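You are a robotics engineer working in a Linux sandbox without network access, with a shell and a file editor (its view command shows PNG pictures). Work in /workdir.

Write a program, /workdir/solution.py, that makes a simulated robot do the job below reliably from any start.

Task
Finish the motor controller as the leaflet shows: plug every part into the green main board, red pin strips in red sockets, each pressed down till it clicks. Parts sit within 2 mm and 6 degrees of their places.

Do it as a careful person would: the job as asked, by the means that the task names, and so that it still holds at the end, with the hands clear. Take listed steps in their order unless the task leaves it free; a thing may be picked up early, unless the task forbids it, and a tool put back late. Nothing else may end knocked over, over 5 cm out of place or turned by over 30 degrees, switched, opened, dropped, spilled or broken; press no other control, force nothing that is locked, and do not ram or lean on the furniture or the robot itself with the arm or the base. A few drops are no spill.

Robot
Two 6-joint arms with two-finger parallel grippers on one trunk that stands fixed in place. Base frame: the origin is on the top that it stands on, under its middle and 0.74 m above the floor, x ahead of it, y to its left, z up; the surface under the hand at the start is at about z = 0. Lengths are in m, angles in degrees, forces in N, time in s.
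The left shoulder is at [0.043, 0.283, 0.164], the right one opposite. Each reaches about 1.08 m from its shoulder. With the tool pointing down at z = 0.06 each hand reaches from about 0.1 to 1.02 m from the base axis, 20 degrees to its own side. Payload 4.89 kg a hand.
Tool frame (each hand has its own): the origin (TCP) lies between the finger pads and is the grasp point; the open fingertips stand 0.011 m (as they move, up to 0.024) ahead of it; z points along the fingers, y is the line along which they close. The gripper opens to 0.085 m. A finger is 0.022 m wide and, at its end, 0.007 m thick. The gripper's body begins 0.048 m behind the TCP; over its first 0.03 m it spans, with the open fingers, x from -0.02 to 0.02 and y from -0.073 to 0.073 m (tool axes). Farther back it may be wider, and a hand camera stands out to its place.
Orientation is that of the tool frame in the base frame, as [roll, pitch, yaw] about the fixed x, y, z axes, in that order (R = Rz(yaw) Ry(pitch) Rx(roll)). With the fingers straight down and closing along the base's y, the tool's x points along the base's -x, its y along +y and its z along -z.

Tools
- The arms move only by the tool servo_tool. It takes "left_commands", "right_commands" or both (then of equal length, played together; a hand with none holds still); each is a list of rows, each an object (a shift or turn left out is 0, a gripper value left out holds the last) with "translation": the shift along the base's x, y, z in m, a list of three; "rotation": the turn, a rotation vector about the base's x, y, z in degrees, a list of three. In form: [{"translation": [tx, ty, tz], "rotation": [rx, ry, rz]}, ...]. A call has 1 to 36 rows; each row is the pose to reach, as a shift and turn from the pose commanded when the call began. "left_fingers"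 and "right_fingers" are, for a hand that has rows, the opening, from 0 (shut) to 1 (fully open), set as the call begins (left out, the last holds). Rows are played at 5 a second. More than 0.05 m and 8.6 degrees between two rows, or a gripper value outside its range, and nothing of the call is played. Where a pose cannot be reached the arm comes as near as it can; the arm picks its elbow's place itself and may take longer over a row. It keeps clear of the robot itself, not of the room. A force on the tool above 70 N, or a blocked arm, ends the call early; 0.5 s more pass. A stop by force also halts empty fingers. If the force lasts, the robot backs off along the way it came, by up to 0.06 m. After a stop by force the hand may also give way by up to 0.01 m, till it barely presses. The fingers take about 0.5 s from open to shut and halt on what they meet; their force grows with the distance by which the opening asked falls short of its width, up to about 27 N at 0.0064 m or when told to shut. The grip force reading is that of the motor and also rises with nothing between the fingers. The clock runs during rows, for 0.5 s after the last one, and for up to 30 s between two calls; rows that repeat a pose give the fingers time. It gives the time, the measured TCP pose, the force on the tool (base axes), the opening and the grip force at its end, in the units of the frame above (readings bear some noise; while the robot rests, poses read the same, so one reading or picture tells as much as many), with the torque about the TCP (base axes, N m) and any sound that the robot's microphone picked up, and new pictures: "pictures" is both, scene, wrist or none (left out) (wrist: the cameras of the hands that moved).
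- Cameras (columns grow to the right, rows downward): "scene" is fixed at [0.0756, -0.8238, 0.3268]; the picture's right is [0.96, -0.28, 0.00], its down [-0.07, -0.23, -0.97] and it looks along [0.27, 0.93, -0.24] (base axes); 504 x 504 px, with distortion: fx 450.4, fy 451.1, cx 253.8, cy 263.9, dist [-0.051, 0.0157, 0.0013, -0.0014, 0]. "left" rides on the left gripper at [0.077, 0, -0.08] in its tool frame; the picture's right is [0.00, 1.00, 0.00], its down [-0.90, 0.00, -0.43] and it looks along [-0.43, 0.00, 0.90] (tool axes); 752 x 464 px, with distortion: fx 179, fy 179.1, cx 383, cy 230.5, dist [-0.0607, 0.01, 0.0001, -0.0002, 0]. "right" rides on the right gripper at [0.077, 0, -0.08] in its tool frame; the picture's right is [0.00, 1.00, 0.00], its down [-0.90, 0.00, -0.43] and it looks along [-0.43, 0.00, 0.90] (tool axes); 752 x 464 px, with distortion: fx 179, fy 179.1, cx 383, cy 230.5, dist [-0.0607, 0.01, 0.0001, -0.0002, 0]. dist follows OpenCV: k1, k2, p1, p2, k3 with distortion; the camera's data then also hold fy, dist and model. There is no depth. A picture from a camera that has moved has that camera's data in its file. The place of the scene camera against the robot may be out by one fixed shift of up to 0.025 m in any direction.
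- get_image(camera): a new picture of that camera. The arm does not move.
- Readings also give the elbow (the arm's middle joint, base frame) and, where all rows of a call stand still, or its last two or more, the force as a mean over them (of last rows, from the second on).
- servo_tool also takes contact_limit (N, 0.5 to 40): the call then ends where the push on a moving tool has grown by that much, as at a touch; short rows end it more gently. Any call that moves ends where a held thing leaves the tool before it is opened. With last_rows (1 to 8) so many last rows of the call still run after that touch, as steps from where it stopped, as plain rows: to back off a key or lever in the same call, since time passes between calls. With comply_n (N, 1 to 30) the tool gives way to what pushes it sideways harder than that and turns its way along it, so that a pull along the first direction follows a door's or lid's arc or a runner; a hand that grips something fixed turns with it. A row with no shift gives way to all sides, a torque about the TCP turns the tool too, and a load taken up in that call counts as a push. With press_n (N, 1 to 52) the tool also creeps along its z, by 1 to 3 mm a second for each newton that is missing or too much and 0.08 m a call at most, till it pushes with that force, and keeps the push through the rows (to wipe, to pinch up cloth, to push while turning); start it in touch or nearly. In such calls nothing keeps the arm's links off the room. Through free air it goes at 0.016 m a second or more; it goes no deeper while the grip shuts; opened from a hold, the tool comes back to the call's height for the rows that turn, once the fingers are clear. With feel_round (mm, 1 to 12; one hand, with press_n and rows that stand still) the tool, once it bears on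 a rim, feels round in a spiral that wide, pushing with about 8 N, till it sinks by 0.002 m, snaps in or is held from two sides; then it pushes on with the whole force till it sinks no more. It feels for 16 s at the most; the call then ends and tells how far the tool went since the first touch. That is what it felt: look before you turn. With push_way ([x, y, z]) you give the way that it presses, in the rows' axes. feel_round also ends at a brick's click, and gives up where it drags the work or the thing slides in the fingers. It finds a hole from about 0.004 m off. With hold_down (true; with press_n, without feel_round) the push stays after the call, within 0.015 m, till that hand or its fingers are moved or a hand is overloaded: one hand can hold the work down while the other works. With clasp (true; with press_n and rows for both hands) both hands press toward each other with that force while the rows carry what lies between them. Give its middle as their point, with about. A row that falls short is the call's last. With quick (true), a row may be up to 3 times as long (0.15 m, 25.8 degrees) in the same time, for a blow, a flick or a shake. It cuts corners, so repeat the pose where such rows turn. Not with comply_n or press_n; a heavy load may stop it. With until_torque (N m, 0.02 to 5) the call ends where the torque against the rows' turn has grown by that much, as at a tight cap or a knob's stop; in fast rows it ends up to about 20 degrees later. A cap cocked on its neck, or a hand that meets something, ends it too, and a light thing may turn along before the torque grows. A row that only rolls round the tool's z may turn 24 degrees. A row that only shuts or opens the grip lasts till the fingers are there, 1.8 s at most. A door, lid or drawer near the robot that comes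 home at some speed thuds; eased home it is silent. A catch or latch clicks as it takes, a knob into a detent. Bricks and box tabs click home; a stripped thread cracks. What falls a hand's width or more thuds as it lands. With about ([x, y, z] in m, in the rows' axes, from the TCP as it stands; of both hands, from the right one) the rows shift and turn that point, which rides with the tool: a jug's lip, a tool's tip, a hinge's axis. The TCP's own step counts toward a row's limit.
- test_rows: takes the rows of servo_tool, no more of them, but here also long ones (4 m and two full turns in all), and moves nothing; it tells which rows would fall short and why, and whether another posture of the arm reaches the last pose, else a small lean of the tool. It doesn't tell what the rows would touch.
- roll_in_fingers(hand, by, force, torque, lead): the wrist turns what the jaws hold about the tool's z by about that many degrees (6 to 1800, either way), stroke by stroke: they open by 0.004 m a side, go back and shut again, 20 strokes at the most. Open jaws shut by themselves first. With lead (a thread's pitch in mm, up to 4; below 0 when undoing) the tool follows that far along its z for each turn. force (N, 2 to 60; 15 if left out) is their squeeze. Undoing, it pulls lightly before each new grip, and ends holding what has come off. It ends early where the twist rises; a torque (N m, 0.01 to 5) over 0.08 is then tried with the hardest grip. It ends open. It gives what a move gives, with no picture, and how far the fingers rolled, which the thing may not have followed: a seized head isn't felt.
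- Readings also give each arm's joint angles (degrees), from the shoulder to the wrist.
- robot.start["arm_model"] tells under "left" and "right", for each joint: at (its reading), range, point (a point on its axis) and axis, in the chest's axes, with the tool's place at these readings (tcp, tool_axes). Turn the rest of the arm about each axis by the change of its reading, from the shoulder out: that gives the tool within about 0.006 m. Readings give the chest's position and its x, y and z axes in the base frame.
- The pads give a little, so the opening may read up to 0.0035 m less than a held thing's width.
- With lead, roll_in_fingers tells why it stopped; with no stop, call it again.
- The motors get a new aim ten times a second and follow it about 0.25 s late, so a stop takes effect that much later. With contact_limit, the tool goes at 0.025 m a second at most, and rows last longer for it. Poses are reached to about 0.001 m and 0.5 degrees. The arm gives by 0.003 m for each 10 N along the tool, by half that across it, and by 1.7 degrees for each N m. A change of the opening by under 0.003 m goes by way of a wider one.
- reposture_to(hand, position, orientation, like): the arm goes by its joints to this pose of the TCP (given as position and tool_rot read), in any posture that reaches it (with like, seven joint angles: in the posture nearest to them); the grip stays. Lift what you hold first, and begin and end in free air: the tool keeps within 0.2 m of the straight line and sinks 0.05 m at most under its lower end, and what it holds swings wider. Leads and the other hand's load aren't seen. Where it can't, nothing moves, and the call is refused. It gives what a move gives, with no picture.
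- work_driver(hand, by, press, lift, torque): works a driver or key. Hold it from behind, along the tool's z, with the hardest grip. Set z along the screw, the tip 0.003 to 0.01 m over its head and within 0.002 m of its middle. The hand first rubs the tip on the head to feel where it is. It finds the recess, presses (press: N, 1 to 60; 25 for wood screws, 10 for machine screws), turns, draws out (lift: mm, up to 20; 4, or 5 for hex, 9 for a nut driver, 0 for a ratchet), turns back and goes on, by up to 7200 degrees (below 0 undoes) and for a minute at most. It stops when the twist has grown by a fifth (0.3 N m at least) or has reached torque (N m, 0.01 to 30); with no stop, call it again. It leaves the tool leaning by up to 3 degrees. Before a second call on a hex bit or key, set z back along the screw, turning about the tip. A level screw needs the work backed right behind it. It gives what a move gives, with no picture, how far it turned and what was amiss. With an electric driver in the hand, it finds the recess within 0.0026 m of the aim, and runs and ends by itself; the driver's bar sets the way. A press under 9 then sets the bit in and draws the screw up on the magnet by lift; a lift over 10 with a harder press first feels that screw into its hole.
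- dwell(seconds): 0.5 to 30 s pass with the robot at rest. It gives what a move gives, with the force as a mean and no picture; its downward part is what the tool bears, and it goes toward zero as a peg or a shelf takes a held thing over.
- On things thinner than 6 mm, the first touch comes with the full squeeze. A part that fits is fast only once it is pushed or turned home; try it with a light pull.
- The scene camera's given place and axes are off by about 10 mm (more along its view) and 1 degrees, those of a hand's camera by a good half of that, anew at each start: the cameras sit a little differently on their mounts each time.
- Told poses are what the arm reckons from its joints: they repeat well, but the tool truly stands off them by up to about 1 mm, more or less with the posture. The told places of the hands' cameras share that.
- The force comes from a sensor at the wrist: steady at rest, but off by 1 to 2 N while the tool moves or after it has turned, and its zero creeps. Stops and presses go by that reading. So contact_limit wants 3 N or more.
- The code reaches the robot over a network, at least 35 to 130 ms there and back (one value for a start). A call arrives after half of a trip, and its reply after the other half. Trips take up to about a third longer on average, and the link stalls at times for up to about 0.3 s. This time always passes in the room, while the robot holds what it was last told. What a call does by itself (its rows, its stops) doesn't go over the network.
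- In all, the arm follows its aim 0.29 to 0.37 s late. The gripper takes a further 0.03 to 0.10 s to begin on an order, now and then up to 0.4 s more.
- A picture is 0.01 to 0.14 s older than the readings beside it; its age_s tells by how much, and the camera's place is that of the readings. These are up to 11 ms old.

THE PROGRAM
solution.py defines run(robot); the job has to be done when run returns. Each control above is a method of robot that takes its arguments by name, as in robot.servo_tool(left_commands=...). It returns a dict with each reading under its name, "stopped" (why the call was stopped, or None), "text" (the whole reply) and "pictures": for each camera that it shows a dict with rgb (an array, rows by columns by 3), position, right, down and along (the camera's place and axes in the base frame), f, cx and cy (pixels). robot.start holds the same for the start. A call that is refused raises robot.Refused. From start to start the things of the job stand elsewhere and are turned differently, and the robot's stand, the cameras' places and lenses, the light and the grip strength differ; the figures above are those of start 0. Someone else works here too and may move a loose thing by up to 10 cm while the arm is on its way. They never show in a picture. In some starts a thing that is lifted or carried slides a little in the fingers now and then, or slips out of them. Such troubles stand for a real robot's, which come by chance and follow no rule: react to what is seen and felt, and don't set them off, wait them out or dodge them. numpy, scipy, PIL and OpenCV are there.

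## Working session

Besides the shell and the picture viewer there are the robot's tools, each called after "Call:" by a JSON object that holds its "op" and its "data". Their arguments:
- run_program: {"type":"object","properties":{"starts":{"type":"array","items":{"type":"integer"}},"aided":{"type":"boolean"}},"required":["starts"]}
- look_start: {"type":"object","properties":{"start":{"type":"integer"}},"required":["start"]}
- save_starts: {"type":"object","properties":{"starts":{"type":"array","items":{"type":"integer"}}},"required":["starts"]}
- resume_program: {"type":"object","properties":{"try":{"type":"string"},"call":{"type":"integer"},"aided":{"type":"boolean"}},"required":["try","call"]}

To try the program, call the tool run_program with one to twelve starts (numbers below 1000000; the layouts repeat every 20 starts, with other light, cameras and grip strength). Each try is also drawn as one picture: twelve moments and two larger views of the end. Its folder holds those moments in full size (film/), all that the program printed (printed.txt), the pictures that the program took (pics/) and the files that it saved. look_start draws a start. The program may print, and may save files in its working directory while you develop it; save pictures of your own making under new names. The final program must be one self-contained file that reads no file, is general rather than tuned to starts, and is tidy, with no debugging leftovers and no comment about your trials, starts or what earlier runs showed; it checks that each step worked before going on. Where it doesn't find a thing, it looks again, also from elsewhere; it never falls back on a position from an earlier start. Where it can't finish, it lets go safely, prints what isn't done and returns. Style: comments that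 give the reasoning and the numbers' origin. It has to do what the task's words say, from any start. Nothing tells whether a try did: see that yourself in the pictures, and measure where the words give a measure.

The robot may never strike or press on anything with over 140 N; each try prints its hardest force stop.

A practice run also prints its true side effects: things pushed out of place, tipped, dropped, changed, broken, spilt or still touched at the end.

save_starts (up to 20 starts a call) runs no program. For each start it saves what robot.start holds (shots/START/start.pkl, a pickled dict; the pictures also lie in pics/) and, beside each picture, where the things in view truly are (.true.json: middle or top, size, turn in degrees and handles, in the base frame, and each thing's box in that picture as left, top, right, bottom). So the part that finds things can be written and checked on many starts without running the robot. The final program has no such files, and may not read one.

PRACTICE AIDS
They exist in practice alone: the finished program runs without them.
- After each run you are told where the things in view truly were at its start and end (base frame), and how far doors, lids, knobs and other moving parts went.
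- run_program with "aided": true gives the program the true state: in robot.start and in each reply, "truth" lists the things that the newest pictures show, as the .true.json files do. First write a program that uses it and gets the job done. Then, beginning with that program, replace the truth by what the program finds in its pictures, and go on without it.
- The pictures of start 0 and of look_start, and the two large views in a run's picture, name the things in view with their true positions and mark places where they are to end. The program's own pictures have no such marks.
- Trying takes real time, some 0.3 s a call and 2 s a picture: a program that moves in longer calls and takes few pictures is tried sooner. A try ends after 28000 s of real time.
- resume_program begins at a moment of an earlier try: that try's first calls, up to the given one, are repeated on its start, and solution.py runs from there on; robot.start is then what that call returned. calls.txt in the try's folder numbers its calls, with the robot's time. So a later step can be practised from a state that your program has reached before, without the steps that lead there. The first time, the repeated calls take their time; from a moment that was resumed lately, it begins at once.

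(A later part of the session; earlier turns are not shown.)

```bash
cd /workdir && cat src/20_vision.py
```

```text
# ------------------------------------------------------------------ pictures

# Colours are compared as brightness and two colour differences. Glare and shade
# change mainly the brightness, so that counts for less.
TINT = np.array([[0.2, 0.2, 0.2], [0.8, -0.8, 0.0], [-0.4, -0.4, 0.8]], np.float32) / 255
PAINT_TINTS = np.array(list(PAINTS.values()), np.float32) @ TINT.T
BLUR = 0.6               # px, the cameras' usual softness
LIGHT = (0.5, 1.5)       # how much darker or brighter than its paint a thing may look
SIDE_LIGHT = 0.55        # the light comes from above; upright faces get this much of it
RAYS = 3                 # rays along each side of a pixel when a shape is drawn


def blurred(image, sigma):
    return cv2.GaussianBlur(image, (0, 0), sigma, borderType=cv2.BORDER_REPLICATE).reshape(image.shape)


@dataclass
class Camera:
    """What the program learns about a hand's camera."""
    mount: np.ndarray = field(default_factory=pose)               # its true pose in its told one
    gain: np.ndarray = field(default_factory=lambda: np.ones(3))  # undoes the colour cast


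class View:
    """One picture, with the hands (shape, pose) that may hide things in it."""

    def __init__(self, picture, camera, hands):
        self.rgb, self.camera, self.hands = picture["rgb"], camera, hands
        axes = np.array([picture["right"], picture["down"], picture["along"]]).T
        self.told = pose(np.array(picture["position"]) * 1000, Rotation.from_matrix(axes).as_matrix())
        self.focal = np.array([picture["f"], picture.get("fy", picture["f"])])
        self.centre = np.array([picture["cx"], picture["cy"]])
        self.lens = picture.get("dist", np.zeros(5))
        self.size = np.array(self.rgb.shape[1::-1])

    @property
    def pose(self):
        return self.told @ self.camera.mount

    @cached_property
    def free(self):
        """1 where no hand is in the way."""
        free = Window(self, (0, 0), self.size, 1).draw(self.hands)[1] < 0
        return cv2.erode(free.astype(np.uint8), np.ones((7, 7)))

    def distance(self, point):
        """From the camera to the point; infinite if the picture doesn't show it."""
        u, v = spot = self.pixels(point).astype(int)
        shown = (spot > 10).all() and (spot < self.size - 10).all() and self.free[v, u]
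        return np.linalg.norm(point - self.pose[:3, 3]) if shown else np.inf

    def radial(self, r2):
        k1, k2, _, _, k3 = self.lens
        return 1 + r2 * (k1 + r2 * (k2 + r2 * k3))

    def tangential(self, flat):
        p = np.array([self.lens[3], self.lens[2]])
        return 2 * flat * (flat @ p)[..., None] + p * (flat ** 2).sum(-1, keepdims=True)

    def lens_pixels(self, points):
        """Pixels of points given in the camera's frame."""
        flat = points[..., :2] / np.maximum(points[..., 2:], 1.0)
        r2 = (flat ** 2).sum(-1, keepdims=True)
        flat = flat / np.sqrt(np.maximum(r2 / 25, 1))     # far outside, the lens formula no longer holds
        return (flat * self.radial(np.minimum(r2, 9)) + self.tangential(flat)) * self.focal + self.centre

    def pixels(self, points):
        return self.lens_pixels(apply(inv(self.pose), points))

    def rays(self, pixels):
        """Directions in the camera's frame, with z = 1."""
        true = np.linspace(0, 3, 300)
        stretch = self.radial(true ** 2)
        seen = (pixels - self.centre) / self.focal
        seen = seen - self.tangential(seen)
        flat = seen / np.interp(np.linalg.norm(seen, axis=-1), np.maximum.accumulate(true * stretch), stretch)[..., None]
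        return np.concatenate([flat, np.ones_like(flat[..., :1])], -1).astype(np.float32)

    def on_level(self, pixels, height):
        """Where the pixels' rays meet a level plane."""
        T = self.pose
        rays = self.rays(pixels) @ T[:3, :3].T
        return T[:3, 3] + rays * (height - T[2, 3]) / np.minimum(rays[..., 2:], -1e-3)

    def tints(self, rgb):
        return (rgb * self.camera.gain).astype(np.float32) @ TINT.T


class Window:
    """A rectangle of a picture into which shapes are drawn by casting rays."""

    def __init__(self, view, low, high, fine):
        self.view, self.fine = view, fine
        self.low = np.clip(np.floor(low), 0, view.size - 4).astype(int)
        self.high = np.clip(np.ceil(high), self.low + 4, view.size).astype(int)
        self.width, self.height = self.high - self.low
        self.area = np.s_[self.low[1]:self.high[1], self.low[0]:self.high[0]]
        v, u = np.mgrid[:self.height * fine, :self.width * fine]
        # The rays stand on a skewed grid, so that upright edges are resolved finer than their spacing.
        du, dv = (v % fine + 0.5) / fine, 1 - (u % fine + 0.5) / fine
        self.rays = view.rays(np.stack([u + du, v + dv], -1) / fine - 0.5 + self.low)
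        self.pixel = (v // fine) * self.width + u // fine

    def draw(self, things):
        """Per ray the depth and the face (3 * paint + its normal's axis, or -1) of the nearest thing."""
        depth = np.full(self.pixel.shape, np.inf, np.float32)
        face = np.full(self.pixel.shape, -1)
        for shape, T in things:
            M = inv(self.view.pose) @ T
            spots = (self.view.lens_pixels(apply(M, shape.corners)) - self.low + 0.5) * self.fine
            slack = 1 + 0.06 * np.ptp(spots, axis=1).max(1, keepdims=True)      # the lens bends long edges
            starts = np.clip(spots.min(1) - slack, 0, depth.shape[::-1]).astype(int)
            ends = np.clip(spots.max(1) + slack, 0, depth.shape[::-1]).astype(int)
            shown = np.flatnonzero((ends > starts).all(1))
            if not len(shown):
                continue
            eye = inv(M)[:3, 3]
            rays = np.tensordot(M[:3, :3].T.astype(np.float32), self.rays, (1, 2))
            slowness = 1 / np.where(rays == 0, np.float32(1e-9), rays)
            lows = (shape.low - eye).astype(np.float32)[..., None, None]
            highs = (shape.high - eye).astype(np.float32)[..., None, None]
            for i in shown:
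                box = np.s_[..., starts[i, 1]:ends[i, 1], starts[i, 0]:ends[i, 0]]
                a, b = lows[i] * slowness[box], highs[i] * slowness[box]
                enter, leave = np.minimum(a, b), np.maximum(a, b)
                if shape.round[i]:
                    flat, middle = rays[box][:2], (lows[i] + highs[i])[:2] / 2
                    norm = (flat ** 2).sum(0) + 1e-12
                    nearest = (flat * middle).sum(0) / norm
                    inside = (highs[i, 0] - middle[0]) ** 2 - ((flat * nearest - middle) ** 2).sum(0)
                    chord = np.sign(inside) * np.sqrt(np.abs(inside) / norm)
                    enter[:2], leave[:2] = nearest - chord, nearest + chord
                near = enter.max(0)
                hit = (near < leave.min(0)) & (near < depth[box]) & (near > 0)
                np.copyto(depth[box], near, where=hit)
                np.copyto(face[box], 3 * shape.paint[i] + np.where(near == enter[2], 2, near == enter[1]), where=hit)
        return depth, face

    def shares(self, face, blur):
        """The faces that show, and the share of each in each pixel."""
        drawn = face >= 0
        faces = np.flatnonzero(np.bincount(face[drawn], minlength=1) + (not drawn.any()))
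        slots = self.pixel[drawn] * len(faces) + np.searchsorted(faces, face[drawn])
        count = np.bincount(slots, minlength=self.height * self.width * len(faces))
        return faces, blurred(count.reshape(self.height, self.width, -1).astype(np.float32) / self.fine ** 2, blur)

    def shrunk(self, image):
        return cv2.resize(image.astype(np.float32), (self.width, self.height), interpolation=cv2.INTER_AREA)


def face_tints(faces, T):
    """The colours to expect of a shape's faces."""
    return PAINT_TINTS[faces // 3] * (SIDE_LIGHT + (1 - SIDE_LIGHT) * np.abs(T[2, faces % 3, None])).astype(np.float32)


class Patch(Window):
    """The piece of a picture round one shape, explained as that shape in front of a background.

    The background is the known things around, each face in a colour of its own, plus a smooth
    field for shade and glare. All colours are solved for, so the light need not be known.
    """

    def __init__(self, view, shape, T, around=(), margin=6, fine=RAYS, light=LIGHT):
        spots = view.pixels(apply(T, shape.corners.reshape(-1, 3)))
        low, high = spots.min(0) - margin, spots.max(0) + margin + 1
        super().__init__(view, low, high, fine)
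        self.shape, self.light = shape, light
        self.seen = view.tints(view.rgb[self.area])
        self.level = np.median(self.seen, axis=(0, 1))
        self.mid_rays = self.shrunk(self.rays)
        self.behind, face = self.draw(around)
        self.behind[face // 3 == PAINT["mat"]] = np.inf
        self.ground = np.dstack([self.shares(face, BLUR)[1], self.smooth_fields()])
        depth, face = self.draw([(shape, T)])
        self.usable = blurred(self.shrunk(self.draw(view.hands)[0] < depth), 0.8) < 0.1
        cover = self.shrunk(face >= 0)
        in_frame = ((spots > 0) & (spots < view.size)).all(1).mean()
        self.shown = in_frame * (cover * self.usable).sum() / (cover.sum() + 1)

    def smooth_fields(self):
        """Tent functions some 12 px apart, too broad to mimic a part."""
        def tents(length):
            count = min(length // 12, 5) + 2
            return np.maximum(0, 1 - np.abs(np.linspace(0, count - 1, length)[:, None] - np.arange(count)))
        fields = tents(self.height)[:, None, :, None] * tents(self.width)[None, :, None, :]
        return fields.reshape(self.height, self.width, -1).astype(np.float32)

    def explain(self, seen, basis, expected, hold):
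        """The colours with which the basis images add up to the picture; hold ties them to those expected."""
        usable = weight = self.usable.ravel().astype(np.float32)
        for _ in range(2):
            weighted = basis.T * weight
            gram = weighted @ basis + hold.T[:, :, None] * np.eye(len(hold))
            colours = np.linalg.solve(gram, (weighted @ seen + hold * expected).T[..., None])[..., 0].T.astype(np.float32)
            error = seen - basis @ colours
            size = np.sqrt(1 + (error ** 2).sum(1) / OUTLIER ** 2)
            used, weight = weight, usable / size
        misfit = 2 * OUTLIER ** 2 * usable @ (size - 1) + (hold * (colours - expected) ** 2).sum()
        return misfit, colours, error, used, gram

    @cached_property
    def empty_misfit(self):
        """The misfit of the background alone."""
        basis = blurred(self.ground, 0.7).reshape(-1, self.ground.shape[-1])
        nothing = np.zeros((basis.shape[1], 3))
        return self.explain(blurred(self.seen, 0.7).reshape(-1, 3) - self.level, basis, nothing, nothing + 0.3)[0]

    def likeness(self, T):
        """The share of what stands out from the background that the shape at T accounts for."""
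        return 1 - self.compare(T, 0.7, 0.3)[0] / (self.empty_misfit + 1e-9)

    def compare(self, T, soften=0.0, firm=1.0):
        """The misfit of pose T and the normal equations for a better one.

        soften (px) blurs both sides, which widens the pull; firm is how much the paints' own colours count.
        """
        blur = np.hypot(BLUR, soften)
        depth, face = self.draw([(self.shape, T)])
        face[depth > self.behind + 2] = -1
        faces, shares = self.shares(face, blur)
        n, cover = len(faces), shares.sum(-1, keepdims=True)
        seen, ground = (blurred(self.seen, soften), blurred(self.ground, soften)) if soften else (self.seen, self.ground)
        basis = np.dstack([shares, (1 - cover) * ground]).reshape(cover.size, -1)
        tints = face_tints(faces, T)
        plain = shares @ tints
        inner = plain * cover ** 3 * self.usable[..., None]
        light = np.clip((inner * seen * cover).sum() / ((inner * plain).sum() + 1e-9), *self.light)
        expected = np.zeros((basis.shape[1], 3))
        expected[:n] = light * tints - self.level
        hold = np.full(expected.shape, 0.3)
        hold[:n] += firm * shares[self.usable].sum(0)[:, None] * [0.15, 0.7, 0.7]
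        misfit, colours, error, weight, gram = self.explain(seen.reshape(-1, 3) - self.level, basis, expected, hold)

        # How the picture changes with each of the six small steps of the pose.
        M = inv(self.view.pose) @ T
        drawn = face >= 0
        reach = (blurred(self.shrunk(np.where(drawn, depth, 0)), blur + 0.5) + 1e-4 * M[2, 3]) / (
            blurred(self.shrunk(drawn), blur + 0.5) + 1e-4)
        points = apply(inv(M), self.mid_rays * reach[..., None]).reshape(-1, 3)
        front, back = shares @ colours[:n], ground @ colours[n:]
        slopes = [(np.gradient(cover, axis=a) * back - np.gradient(front, axis=a)).reshape(-1, 3) for a in (1, 0)]
        spacing = np.array([np.diff(self.mid_rays[..., :2], axis=a).mean((0, 1)) for a in (1, 0)])
        along = (M[:2, :3] - self.mid_rays.reshape(-1, 3)[:, :2, None] * M[2, :3]) / reach.reshape(-1, 1, 1)
        flow = np.concatenate([along, np.radians(np.cross(points[:, None], along))], -1)
        change = (np.stack(slopes, -1) @ np.linalg.inv(spacing).T @ flow).astype(np.float32).transpose(1, 0, 2)
        mixed = (basis.T * weight) @ change
        stiffness = sum((c.T * weight) @ c - m.T @ np.linalg.solve(g, m) for c, m, g in zip(change, mixed, gram))
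        pull = np.einsum("cpk,pc->k", change, error * weight[:, None])
        self.model = (basis @ colours + self.level).reshape(self.seen.shape)
        return misfit, stiffness, pull


OUTLIER = 0.04           # a colour error beyond this (10 grey levels) counts less and less
NOISE = 0.08             # colour error of a pixel, set high because neighbours share theirs


@dataclass
class Fit:
    pose: np.ndarray
    misfit: float
    sureness: np.ndarray     # inverse covariance of a step from the pose


def refine(patches, T, spread=(20, 20, 20, 30, 30, 30), prior=None, soften=0.0, firm=1.0, rounds=6):
    """Gauss-Newton fit of one pose to patches; spread is the doubt about the prior along its own axes."""
    prior = T if prior is None else prior
    spring = np.diag(1.0 / np.square(spread))
    for _ in range(rounds):
        misfit, stiffness, pull = map(sum, zip(*(p.compare(T, soften, firm) for p in patches)))
        sureness = stiffness / NOISE ** 2 + spring
        step = np.linalg.solve(sureness, pull / NOISE ** 2 + spring @ step_between(T, prior))
        T = nudged(T, step / max(1, np.abs(step / [3, 3, 3, 10, 10, 10]).max()))
        if step @ stiffness @ step < NOISE ** 2 * 0.3:
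            break
    return Fit(T, misfit, sureness)
```

```bash
cd /workdir && cat src/30_scene.py src/35_parts.py
```

```text
# ------------------------------------------------------------------ board, mat and leaflet

BENCH = np.array([[20, -660], [720, 660]])       # corners (x, y) of the area in which things are looked for


def top_view(views, height, cell):
    """The bench from above (rows along x, columns along y), each cell from the nearest free view."""
    points = np.stack(np.meshgrid(*(np.arange(a, b, cell) for a, b in BENCH.T), height, indexing="ij"), -1)[:, :, 0]
    image, nearest = np.full(points.shape, PAINT_TINTS[PAINT["mat"]]), np.full(points.shape[:2], np.inf)
    for view in views:
        spots = view.pixels(points).astype(np.float32)
        distance = np.linalg.norm(points - view.pose[:3, 3], axis=-1)
        better = (distance < nearest) & (cv2.remap(view.free, spots, None, cv2.INTER_NEAREST) > 0)
        rgb = cv2.remap(blurred(view.rgb, cell / 3), spots, None, cv2.INTER_LINEAR, borderMode=cv2.BORDER_REPLICATE)
        image[better], nearest[better] = view.tints(rgb[better]), distance[better]
    return image


def match_plan(image, cell, shape, yaws, near=None, within=20):
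    """Where the shape's plan fits a top view best: x, y and yaw."""
    order = np.argsort(shape.high[:, 2])
    best = (-np.inf,)
    for yaw in yaws:
        T = turn(z=yaw)
        half = np.ceil(np.abs(T[:2, :2]) @ shape.size[:2] / 2 / cell).astype(int)
        plan = np.zeros((*(2 * half + 1) * 4, 4), np.float32)
        for i in order:
            outline = (apply(T, shape.corners[i, [0, 2, 6, 4]])[:, :2] / cell + half) * 4 + 1.5
            cv2.fillConvexPoly(plan, np.rint(outline[:, ::-1]).astype(np.int32), [*PAINT_TINTS[shape.paint[i]].tolist(), 1])
        plan = cv2.resize(plan, None, fx=0.25, fy=0.25, interpolation=cv2.INTER_AREA)
        plan = plan[..., :3] - plan[..., 3:] * plan[..., :3].sum((0, 1)) / plan[..., 3].sum()
        scores = cv2.matchTemplate(image, plan, cv2.TM_CCORR)
        places = BENCH[0] + (np.indices(scores.shape).reshape(2, -1).T + half) * cell
        scores = scores.ravel() if near is None else np.where((abs(places - near) < within).all(1), scores.ravel(), -np.inf)
        best = max(best, (scores.max(), *places[scores.argmax()], yaw))
    return best[1:]


@dataclass(eq=False)
class Site:
    """One socket of the board."""
    kind: Kind
    place: tuple
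    filled: bool = False

    def solids(self):
        return self.kind.socket.moved(*self.place) + (self.kind.shape.moved(*self.place) if self.filled else [])


def fit_marks(views, marks, T, spread):
    """The pose that lays the marks on the pictures, from a guess within a few mm; None if they aren't there."""
    for soften, margin, fine in ((2.0, 10, 1), (1.0, 6, 2), (0.0, 4, RAYS)):
        patches = [Patch(min(views, key=lambda view: view.distance(apply(T, mark.middle))), mark, T, (), margin, fine)
                   for mark in marks]
        patches = [patch for patch in patches if patch.shown > 0.8]
        if len(patches) < 4:
            return None
        T = refine(patches, T, spread, soften=soften, firm=0.03 + soften / 2).pose
    return T if np.median([patch.likeness(T) for patch in patches]) > 0.33 else None


class Board:
    def __init__(self):
        self.sites = [Site(kind, place) for kind in KINDS for place in kind.places]
        self.pose = None

    def landmarks(self):
        return [Shape(site.solids()) for site in self.sites] + [Shape(MOTOR_PLUG.moved(*at)) for at in MOTOR_PLUGS]

    def shape(self):
        return Shape(BOARD_PLATES.solids, *(mark.solids for mark in self.landmarks()))

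    def seat(self, site):
        return self.pose @ shift(*site.place)

    def search(self, views):
        """The board's rough pose, wherever it lies in these views."""
        shape = Shape(self.shape().solids, block("mat", BOARD_PLATES.size[:2] + 50, (-30, -29)))
        *near, yaw = match_plan(top_view(views, SOCKET_TOP - 8, 5), 5, shape, range(0, 180, 6))
        # The green oblong gives the yaw but for a half turn; the sockets, seen without the green, settle that.
        image = top_view(views, SOCKET_TOP, 2.5)
        yaws = np.add.outer([yaw, yaw + 180], row(9, 2)).ravel()
        x, y, yaw = match_plan(image - blurred(image, 3), 2.5, shape, yaws, near)
        return shift(x, y, SOCKET_TOP) @ turn(z=yaw)

    def fit(self, view, T):
        return fit_marks([view], self.landmarks(), T, (10, 10, 8, 1, 1, 5))


def find_mat(views):
    """The mat lies across the bench, either way round; its holders tell its pose."""
    image = top_view(views, 22, 4)
    yaws = np.add.outer([-90, 90], row(21, 1.5)).ravel()
    x, y, yaw = match_plan(image * np.float32([0, 1, 1]) - blurred(image * np.float32([0, 1, 1]), 5), 4, MAT, yaws)
    return fit_marks(views, HOLDERS, shift(x, y) @ turn(z=yaw), (10, 10, 0.01, 0.001, 0.001, 3))


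def find_leaflet(views, mat):
    """The leaflet stands behind the mat, facing the robot; its foot is where wood gives way to paper."""
    edge = Shape(block("wood", (16, 460), (-1, 0)), block("paper", (8, 420), (0, 1), (4, 0)))
    image = top_view(views, 2, 2) * np.float32([0.5, 1, 1])
    x, y, yaw = match_plan(image, 2, edge, row(21, 1), mat[:2, 3] + (245, 0), (65, 160))
    return shift(x, y) @ turn(z=yaw) @ turn(y=-LEAFLET_SLOPE)


def calibrate(camera, sightings):
    """Finds the camera's mount from the board's pose in views from several sides; returns the board's pose."""
    seen = [(view.told, inv(view.pose) @ T) for view, T in sightings]
    first = sightings[0][1]

    def errors(x):
        mount, board = nudged(pose(), x[:6]), nudged(first, x[6:])
        # Told camera places scatter by about 0.2 mm and their axes by 0.05 degrees.
        rows = [step_between(told @ mount, board @ inv(M)) / np.repeat([0.2, 0.07], 3) for told, M in seen]
        return np.r_[np.ravel(rows), x[:6] / np.repeat([6, 1], 3), (board[2, 3] - SOCKET_TOP) / 0.5]

    solution = least_squares(errors, np.zeros(12), loss="soft_l1", f_scale=2)
    camera.mount = nudged(pose(), solution.x[:6])
    camera.res = solution.fun
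    return nudged(first, solution.x[6:])


def balance_colours(camera, views, things):
    """Sets the camera's gain so that the mat has its own colour."""
    mat = [view.rgb[(Window(view, (0, 0), view.size, 1).draw(things)[1] // 3 == PAINT["mat"]) & (view.free > 0)]
           for view in views if view.camera is camera]
    camera.gain = PAINTS["mat"] / np.median(np.vstack(mat), axis=0)


# ------------------------------------------------------------------ loose parts

GROUNDS = [3 * PAINT[name] + 2 for name in ("wood", "mat", "plate", "green")]     # faces that parts may lie on
ODD = 0.07               # colour difference from the ground beyond grain and soft shadows


class Sight:
    """A view beside what it would show without the loose parts: each pixel's nearest known colour."""

    def __init__(self, view, things):
        self.view = view
        self.seen = seen = view.tints(blurred(view.rgb, 0.8))
        face = Window(view, (0, 0), view.size, 1).draw(things)[1]
        self.bare = seen.copy()
        self.odd = np.where((face >= 0) & (view.free > 0), np.float32(9), np.float32(0))
        for number in np.unique(face[face >= 0]):
            region = (face == number).astype(np.uint8)
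            near = np.nonzero(cv2.dilate(region, np.ones((5, 5))))
            inner = cv2.erode(region, np.ones((5, 5)))[1::4, 1::4, None].astype(np.float32)
            if number in GROUNDS and inner.sum() > 30:
                tint, light, trust = self.ground(inner)[near], (0.85, 1.0), 1.0
            else:
                tint, light, trust = PAINT_TINTS[number // 3], (0.25, 1.5), 0.6
            gain = np.clip((seen[near] * tint).sum(-1) / (tint * tint).sum(-1), *light)
            gap = trust * (seen[near] - gain[:, None] * tint)
            size = np.linalg.norm(gap, axis=1)
            self.bare[near] = np.where((size < self.odd[near])[:, None], seen[near] - gap, self.bare[near])
            self.odd[near] = np.minimum(self.odd[near], size)

    def ground(self, region):
        """A broad face's own colour: its local mean, with less and less regard to what differs from it."""
        small = self.seen[1::4, 1::4]
        usual = ground = np.median(small[region[..., 0] > 0], axis=0)
        for width in (18, 10, 7):
            weight = region / (1 + ((small - ground) ** 2).sum(-1, keepdims=True) / 0.04 ** 2) ** 2
            ground = (blurred(weight * small, width) + 1e-4 * usual) / (blurred(weight, width) + 1e-4)
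        return cv2.resize(ground, self.seen.shape[1::-1])

    def blobs(self):
        """Place and steepness of the ray for each odd area that has about the size of a part."""
        mask = cv2.morphologyEx((self.odd > ODD).astype(np.uint8), cv2.MORPH_CLOSE, np.ones((3, 3)))
        _, _, stats, middles = cv2.connectedComponentsWithStats(cv2.morphologyEx(mask, cv2.MORPH_OPEN, np.ones((4, 4))))
        for pixels, middle in zip(stats[1:, cv2.CC_STAT_AREA], middles[1:]):
            place, *sides = self.view.on_level(middle + [[0, 0], [1, 0], [0, 1]], PART_HEIGHT)
            ray = self.view.pose[:3, 3] - place
            steep = ray[2] / np.linalg.norm(ray)
            if 45 < pixels * np.linalg.norm(np.cross(*(sides - place))) * steep < 2500 and steep > 0.62:
                yield place, steep


def ground_height(things, place):
    """The height of the highest broad face under a place."""
    heights = [0.0]
    for shape, T in things:
        at = apply(inv(T), place)[:2]
        under = (shape.low[:, :2] < at).all(1) & (at < shape.high[:, :2]).all(1) & np.isin(3 * shape.paint + 2, GROUNDS)
        heights += list(shape.high[under, 2] + T[2, 3])
    return max(heights)


def crossing(views, spots):
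    """The point nearest to the rays through one pixel of each view."""
    across, eyes = [], []
    for view, spot in zip(views, spots):
        ray = view.pose[:3, :3] @ view.rays(spot)
        across.append(np.eye(3) - np.outer(ray, ray) / (ray @ ray))
        eyes.append(across[-1] @ view.pose[:3, 3])
    level = 1e-3 * np.outer(UP, UP)      # with a single ray, the usual height of a part decides
    return np.linalg.solve(sum(across) + level, sum(eyes) + level @ UP * PART_HEIGHT)


PART_HEIGHT = 16         # of the middle of a part that lies on the mat


@dataclass(eq=False)
class Lump:
    """Something that lies loose, with the kind and pose that suit it best so far."""
    kind: Kind
    pose: np.ndarray
    odds: np.ndarray         # how well each kind suits it
    checked: bool = False    # from close by

    @property
    def place(self):
        return apply(self.pose, self.kind.shape.middle)


class Album:
    """Small pictures of every kind of part from all sides, to tell roughly what lies somewhere and how."""
    CELL, SIDE, COUNT = 2.0, 26, 200     # mm a cell; cells that span the longest part; sides about 14 degrees apart

    def __init__(self):
        i = np.arange(self.COUNT)
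        self.turns = [turn(x=x) @ turn(z=z) for x, z in zip(np.degrees(np.arccos(1 - (2 * i + 1) / self.COUNT)), 137.508 * i)]
        middle, far = (self.SIDE - 1) / 2, 170
        blank = dict(rgb=np.zeros((self.SIDE, self.SIDE, 3)), position=(0, 0, -far / 1000), right=(1, 0, 0),
                     down=(0, 1, 0), along=(0, 0, 1), f=far / self.CELL, cx=middle, cy=middle)
        window = Window(View(blank, Camera(), ()), (0, 0), (self.SIDE, self.SIDE), RAYS)
        pictures, covers = [], []
        for kind in KINDS:
            for R in self.turns:
                faces, shares = window.shares(window.draw([(kind.shape, R @ shift(*-kind.shape.middle))])[1], 0.7)
                lit = np.where(faces % 3 == np.abs(R[2, :3]).argmax(), np.float32(1), np.float32(SIDE_LIGHT))
                pictures.append((shares * lit @ PAINT_TINTS[faces // 3]).ravel())
                covers.append(shares.sum(-1).ravel())
        self.covers, self.pictures = np.array(covers), np.array(pictures)
        self.power = (self.pictures ** 2).sum(1, keepdims=True)

    def match(self, sight, place, play):
        """Tries all pictures in all turns within so many cells of a place.

        Returns by how much each (kind, try) lessens the squared colour error, and what gives a try's pose.
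        """
        facing = shift(*place) @ turn(*swing(UP, place - sight.view.pose[:3, 3]))
        planes = [facing @ turn(z=z) for z in range(0, 360, 15)]
        cells = row(self.SIDE + 2 * play, self.CELL)
        flat = np.stack(np.meshgrid(cells, cells, 0), -1)[:, :, 0]
        spots = sight.view.pixels(np.vstack([apply(plane, flat) for plane in planes])).astype(np.float32)
        seen, bare = (blurred(cv2.remap(image, spots, None, cv2.INTER_LINEAR, borderMode=cv2.BORDER_REPLICATE), 0.5)
                      for image in (sight.seen, sight.bare))
        # Most of what is merely darker than the ground is taken for shadow.
        bare *= 0.35 + 0.65 * np.clip((seen * bare).sum(-1) / ((bare * bare).sum(-1) + 1e-6), 0.5, 1)[..., None]
        tries = list(itertools.product(range(len(planes)), range(2 * play + 1), range(2 * play + 1)))

        def crops(image):
            return np.array([image[k * len(cells) + v:][:self.SIDE, u:u + self.SIDE].ravel() for k, v, u in tries]).T

        # With a part the place shows light * picture + (1 - cover) * bare; the light is solved for.
        common = self.pictures @ crops(seen - bare) + (self.pictures * self.covers.repeat(3, 1)) @ crops(bare)
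        light = np.clip(common / self.power, 0.65, 1.4)
        gains = (light * (2 * common - light * self.power) - 2 * self.covers @ crops(((seen - bare) * bare).sum(-1))
                 - self.covers ** 2 @ crops((bare ** 2).sum(-1)))

        def pose_of(kind, number):
            k, v, u = tries[number % len(tries)]
            return (planes[k] @ shift((u - play) * self.CELL, (v - play) * self.CELL)
                    @ self.turns[number // len(tries)] @ shift(*-kind.shape.middle))

        return gains.reshape(len(KINDS), -1), pose_of

    def guesses(self, sights, place, things):
        """The likeliest kinds and poses of what lies near a place, and how well each kind suits."""
        matches = [self.match(sight, place, 3) for sight in sights]
        odds = sum(gains.max(1) for gains, _ in matches) / len(sights)
        views, out = [sight.view for sight in sights], []
        for k in np.argsort(-odds)[:3]:
            kind, middle = KINDS[k], KINDS[k].shape.middle
            spots = [view.pixels(apply(pose_of(kind, gains[k].argmax()), middle))
                     for view, (gains, pose_of) in zip(views, matches)]
            centre, poses = crossing(views, spots), []
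            for view, (gains, pose_of) in zip(views, matches):
                enough = len(poses) + 5
                best = np.argpartition(-gains[k], 300)[:300]
                for number in best[np.argsort(-gains[k, best])]:
                    T = pose_of(kind, number)
                    if len(poses) < enough and all(np.trace(T[:3, :3].T @ other[:3, :3]) < 2.6 for other in poses):
                        poses.append(T)
                        # Along its ray, a guess lies where the views agree or where it rests on the ground.
                        at = apply(T, middle)
                        ray = (at - view.pose[:3, 3]) / (at[2] - view.pose[2, 3])
                        rises = [ground_height(things, at) - kind.shape.foot(T), centre[2] - at[2]]
                        out += [(kind, shift(*ray * rise) @ T) for rise in rises[:1 + (3 < rises[1] - rises[0] < 40)]]
        return out, odds

    def identify(self, sights, place, things):
        """What lies near a place and exactly how, from close views; None if it is no part."""
        guesses, odds = self.guesses(sights, place, things)
        for soften, fine, rounds, keep in ((1.2, 1, 3, 8), (0.7, 2, 5, 2), (0.3, RAYS, 5, 1)):
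            # All guesses are judged on the same pixels.
            frame = Shape([(0, corner, corner, False) for kind, T in guesses for corner in apply(T, kind.shape.hull)])
            patches = [Patch(sight.view, frame, pose(), things, 3, fine) for sight in sights]
            fits = []
            for kind, T in guesses:
                for patch in patches:
                    patch.shape = kind.shape
                fits.append((kind, refine(patches, T, (6, 6, 6, 30, 30, 30), soften=soften, firm=0.3, rounds=rounds)))
            fits.sort(key=lambda fit: fit[1].misfit)
            guesses = [(kind, fit.pose) for kind, fit in fits[:keep]]
            if keep == 2:
                guesses += [(guesses[0][0], twin) for twin in twins(*guesses[0])]
        kind, T = guesses[0]
        self.fits = fits
        self.like = np.mean([Patch(sight.view, kind.shape, T, things).likeness(T) for sight in sights])
        return Lump(kind, T, odds, True)


def twins(kind, T):
    """The poses, half a turn away, in which the part fills the same room."""
    return [T @ shift(*kind.shape.middle) @ turn(*axis) @ shift(*-kind.shape.middle) for axis in 180 * np.eye(3)]
```

```bash
cd /workdir && cat src/40_arms.py src/45_grasps.py
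```

```text
# ------------------------------------------------------------------ arms

ROW_SHIFT, ROW_TURN, ROW_COUNT = 48, 7.8, 36     # just within servo_tool's limits
FULL_OPENING = 85
WRIST = 242              # from the TCP back to the last two joints
GIVE = 0.36              # mm that the arm yields to each newton


class Trouble(Exception):
    """A step didn't work out; whoever catches this looks again and starts anew."""


@dataclass
class Load:
    """A part in a hand."""
    kind: Kind
    pose: np.ndarray         # in the tool frame
    width: float             # the opening with which it was gripped
    inspected: bool = False


class Arm:
    def __init__(self, side, start):
        self.side, self.sign = side, 1 if side == "left" else -1
        self.shoulder = np.add(start["chest position"], start["arm_model"][side]["point"][0]) * 1000
        self.rest = tool_down(480, 380 * self.sign, 440)     # high above all that the other arm does
        self.camera, self.load = Camera(), None
        self.read(start)
        self.aim = self.pose     # the commanded pose, to which rows refer

    def read(self, reply):
        axes = Rotation.from_euler("xyz", reply[self.side + "_tool_rot"], degrees=True).as_matrix()
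        self.pose = pose(np.array(reply[self.side + "_position"]) * 1000, axes)
        self.opening = float(np.clip(reply[self.side + "_opening"] * 1000, 0, FULL_OPENING))
        self.force = np.array(reply[self.side + "_force"])

    def bearing(self, T):
        """Which way the arm points; its wrist lies 127 mm beside its plane."""
        x, y, _ = T[:3, 3] - WRIST * T[:3, 2] - self.shoulder
        return np.degrees(np.arctan2(y, x) + self.sign * np.arcsin(min(1, 127 / np.hypot(x, y))))

    def reaches(self, T):
        """Whether the arm can take this pose in its usual posture, clear of itself and the table."""
        sideways = turn(z=self.bearing(T))[:3, 1]
        link = np.cross(T[:3, 2], sideways)      # along the 100 mm between the first two wrist joints
        if np.linalg.norm(link) < 0.5:           # near the pose in which two wrist axes line up
            return False
        link /= np.linalg.norm(link)
        joint = T[:3, 3] - WRIST * T[:3, 2] - 100 * link
        stretch = np.linalg.norm(np.cross(joint - self.shoulder, sideways))
        return 160 < stretch < 790 and joint[2] > 110 and T[:3, 0] @ link < np.cos(np.radians(9))

    def coordinates(self, T):
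        """Place, tilt and yaw, the yaw within the half turn to either side that the last joint allows."""
        tilted = turn(*swing(-UP, T[:3, 2]))
        x, y, _ = np.cross(T[:3, 2], turn(z=self.bearing(T))[:3, 1]) @ tilted[:3, :3]
        middle = np.degrees(np.arctan2(y, x))
        return np.r_[T[:3, 3], swing(-UP, T[:3, 2])[:2], middle + wrap(heading(inv(tilted) @ T @ DOWN) - middle)]

    def path(self, way, pace=1.0):
        """One pose for each row on the way through these poses."""
        marks = [self.coordinates(T) for T in [self.aim, *way]]
        out = []
        for a, b in zip(marks, marks[1:]):
            def between(share):
                q = a + share * (b - a)
                return shift(*q[:3]) @ turn(*q[3:5]) @ turn(z=q[5]) @ DOWN

            eighths = [between(share) for share in np.linspace(0, 1, 9)]
            rows = 8 * np.max([np.divide(apart(A, B), (ROW_SHIFT, ROW_TURN)) for A, B in zip(eighths, eighths[1:])])
            out += map(between, np.linspace(0, 1, int(rows / pace) + 2)[1:])
        return out

    def rows(self, poses):
        return {self.side + "_commands": [
            dict(translation=((T - self.aim)[:3, 3] / 1000).tolist(), rotation=turn_between(self.aim, T).tolist())
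            for T in poses]}


class Rig:
    """Both arms, and the calls that move them."""

    def __init__(self, robot):
        self.robot = robot
        self.arms = [Arm(side, robot.start) for side in ("left", "right")]
        self.clicks = 0

    def other(self, arm):
        return self.arms[arm is self.arms[0]]

    def play(self, pieces, opening, options):
        """One call. Returns whether it ended early; raises Trouble unless that was asked for or is harmless."""
        call = dict(options)
        for arm, poses in pieces.items():
            call.update(arm.rows(poses))
            if opening is not None:
                call[arm.side + "_fingers"] = float(np.clip(opening / FULL_OPENING, 0, 1))
        try:
            reply = self.robot.servo_tool(**call)
        except self.robot.Refused as refusal:
            raise Trouble(f"a move was refused: {refusal}") from refusal
        text, stopped = reply["text"], bool(reply["stopped"])
        self.clicks += any(line.startswith("heard") and ("snap" in line or "click" in line) for line in text.splitlines())
        for arm in self.arms:
            arm.read(reply)
        for arm, poses in pieces.items():
            # A pose is reached with some scatter, so the reading only trims the commanded pose unless it is far off.
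            astray = stopped or np.max(np.divide(apart(poses[-1], arm.pose), (1.2, 0.9))) > 1
            arm.aim = arm.pose if astray else nudged(poses[-1], 0.25 * step_between(poses[-1], arm.pose))
        for arm in self.arms:
            if arm.load and arm.opening < 1.5:
                name, arm.load = arm.load.kind.name, None
                raise Trouble(f"the {name} slipped out of the fingers")
        if "out of reach" in text:
            raise Trouble("a pose was out of reach")
        if stopped and not options and "left the tool" not in text:
            raise Trouble(f"the arm was stopped: {reply['stopped']}")
        return stopped

    def move(self, ways, opening=None, pace=1.0, **options):
        """Moves each arm through its poses; returns whether one of the options ended the move early."""
        paths = {arm: arm.path(way, pace) for arm, way in ways.items()}
        count = max(map(len, paths.values())) + 1        # the last pose twice, as the arm follows late
        for first in range(0, count, ROW_COUNT):
            pieces = {arm: (path + path[-1:] * count)[first:min(count, first + ROW_COUNT)] for arm, path in paths.items()}
            if self.play(pieces, opening, options):
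                if not options:
                    raise Trouble("a move was cut short")
                return True
        return False

    def go(self, arm, *way, **how):
        return self.move({arm: way}, **how)

    def grip(self, arm, opening):
        self.go(arm, arm.aim, opening=opening)

    def look(self, arm):
        picture = self.robot.get_image(camera=arm.side)["pictures"][arm.side]
        return View(picture, arm.camera, [(hand_shape(a.opening), a.pose) for a in self.arms])


# ------------------------------------------------------------------ grasps

ROOMY = 8.0              # mm; more clearance than this is worth no more
PAD_HALF = 11            # half a finger's width
PLAY = 4.0               # mm between each open finger and the part


class Boxes:
    """The solids of some things as turned boxes, without pins and prints."""

    def __init__(self, things):
        rows = [(apply(T, (low + high) / 2), T[:3, :3].T, (high - low) / 2)
                for shape, T in things for _, low, high, _ in shape.solids if (high - low).min() > 1]
        self.centres, self.axes, self.halves = map(np.array, zip(*rows)) if rows else [np.zeros((0, 3))] * 3

    def clearance(self, shape, T, offsets=np.zeros((1, 3))):
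        """The gap (by separating axes) between these boxes and the shape at T, for each offset in T's axes."""
        centres, halves = apply(T, (shape.low + shape.high) / 2), (shape.high - shape.low) / 2
        slack = np.linalg.norm(offsets, axis=1).max() + ROOMY
        i, j = np.nonzero(np.linalg.norm(centres[:, None] - self.centres, axis=-1) - slack
                          < np.add.outer(np.linalg.norm(halves, axis=1), np.linalg.norm(self.halves, axis=1)))
        if not len(i):
            return np.full(len(offsets), ROOMY)
        theirs = self.axes[j] @ T[:3, :3]
        own = np.broadcast_to(np.eye(3), theirs.shape)
        axes = np.hstack([own, theirs, np.cross(own[:, :, None], theirs[:, None]).reshape(-1, 9, 3) + 1e-9])
        axes /= np.linalg.norm(axes, axis=-1, keepdims=True)
        span = np.abs(axes) @ halves[i, :, None] + np.abs(axes @ theirs.transpose(0, 2, 1)) @ self.halves[j, :, None]
        between = axes @ ((centres[i] - self.centres[j]) @ T[:3, :3])[..., None]
        near = (np.abs(between) - span).max((1, 2)) < slack
        return (np.abs(between[near] + axes[near] @ offsets.T) - span[near]).max(1).min(0, initial=ROOMY)


def room_score(gap):
    """Scores add up like logarithms of chances. Hands are placed to about a mm, so gaps count from there."""
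    return np.where(gap > 0.3, -1.5 * np.exp(-np.abs(gap) / 0.8) + 0.03 * (gap - ROOMY), -np.inf)


class Grasp:
    """All grips on one handle with one attitude of the hand, which differ by an offset in the tool's axes."""

    def __init__(self, kind, number, yaw, pitch):
        _, low, high, is_round = kind.handles[number]
        axis = 1 if is_round else 1 - yaw // 90 % 2
        size = high - low
        self.width = size[axis]
        self.frame = shift(*(low + high) / 2) @ turn(z=yaw) @ turn(y=pitch) @ DOWN @ shift(z=-tip_depth(self.width))
        self.hand = hand_shape(self.width, PLAY)

        # A grip is the better the more of the handle's face the pads cover, less their rounded corners.
        face = np.array([4 if is_round else size[1 - axis], 0, size[2]])
        points = apply(inv(turn(y=pitch) @ DOWN), np.insert(grid(row(12), row(12)), 1, 0, axis=1) * face / 12)
        depth = points[:, 2].max()
        offsets = np.insert(grid(row(25, 1.5), np.arange(1.5 - depth, depth + 3, 0.6)), 1, 0, axis=1)
        side, tip = PAD_HALF - np.abs(points[:, 0] - offsets[:, :1]), offsets[:, 2:] - points[:, 2]
        covered = np.clip(np.minimum(np.minimum(side, tip), (side + tip - 3) * 0.7), 0, 1).mean(1)
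        share = covered * max(1, face[0] * face[2] / 110)
        scores = np.log(np.clip(share, 1e-3, 1)) - 0.3 * (offsets[:, 0] / PAD_HALF) ** 2 - 0.01 * offsets[:, 2]
        scores -= 0.6 * (axis != kind.across and not is_round)
        if number:
            scores += room_score(Boxes([(Shape(kind.handles[:number]), pose())]).clearance(self.hand, self.frame, offsets) - 1.5)
        good = (share > 0.25) & np.isfinite(scores)
        self.offsets, self.scores = offsets[good], scores[good]

    def room(self, boxes, part):
        """The score of each offset for the room that the boxes leave round the part at that pose."""
        return room_score(boxes.clearance(self.hand, part @ self.frame, self.offsets))


@cache
def grasps_of(kind):
    grasps = [Grasp(kind, number, yaw, pitch) for number, handle in enumerate(kind.handles)
              for yaw in range(0, 360, 30 if handle[3] else 90) for pitch in range(-180, 180, 15)]
    return [grasp for grasp in grasps if len(grasp.offsets)]


@dataclass
class Choice:
    """A grasp for one arm with a score for each of its offsets."""
    arm: Arm
    grasp: Grasp
    scores: np.ndarray

    @property
    def score(self):
        return self.scores.max()

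    @property
    def tool(self):
        """The best grip's tool pose in the part's frame."""
        return self.grasp.frame @ shift(*self.grasp.offsets[self.scores.argmax()])


def best(choices):
    return max((choice for choice in choices if np.isfinite(choice.score)), key=lambda choice: choice.score, default=None)


def tilt(T):
    """The tool's angle from straight down."""
    return 180 - lean(T)


def spread_score(giver, taker):
    """Hands meet best at right angles: closer, the wrists are in each other's way; wider, they near the table."""
    angle = lean(inv(giver) @ taker)
    return -((angle - 90) / 40) ** 2 if 70 < angle < 112 else -np.inf


def with_taker(give, take):
    """The giver's choice, scored with the best grip that each of its offsets leaves to the taker."""
    a, b = (np.flatnonzero(choice.scores > choice.score - 1.6) for choice in (give, take))
    a, b = a[::len(a) // 90 + 1], b[::len(b) // 90 + 1]
    relative = inv(take.grasp.frame) @ give.grasp.frame
    offsets = give.grasp.offsets[a, None] - take.grasp.offsets[b] @ relative[:3, :3]
    gaps = Boxes([(take.grasp.hand, pose())]).clearance(give.grasp.hand, relative, offsets.reshape(-1, 3))
    scores = np.full(len(give.scores), -np.inf)
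    scores[a] = give.scores[a] + (room_score(gaps.reshape(len(a), -1) - 0.5) + take.scores[b]).max(1)
    return Choice(give.arm, give.grasp, scores + spread_score(give.grasp.frame, take.grasp.frame))
```

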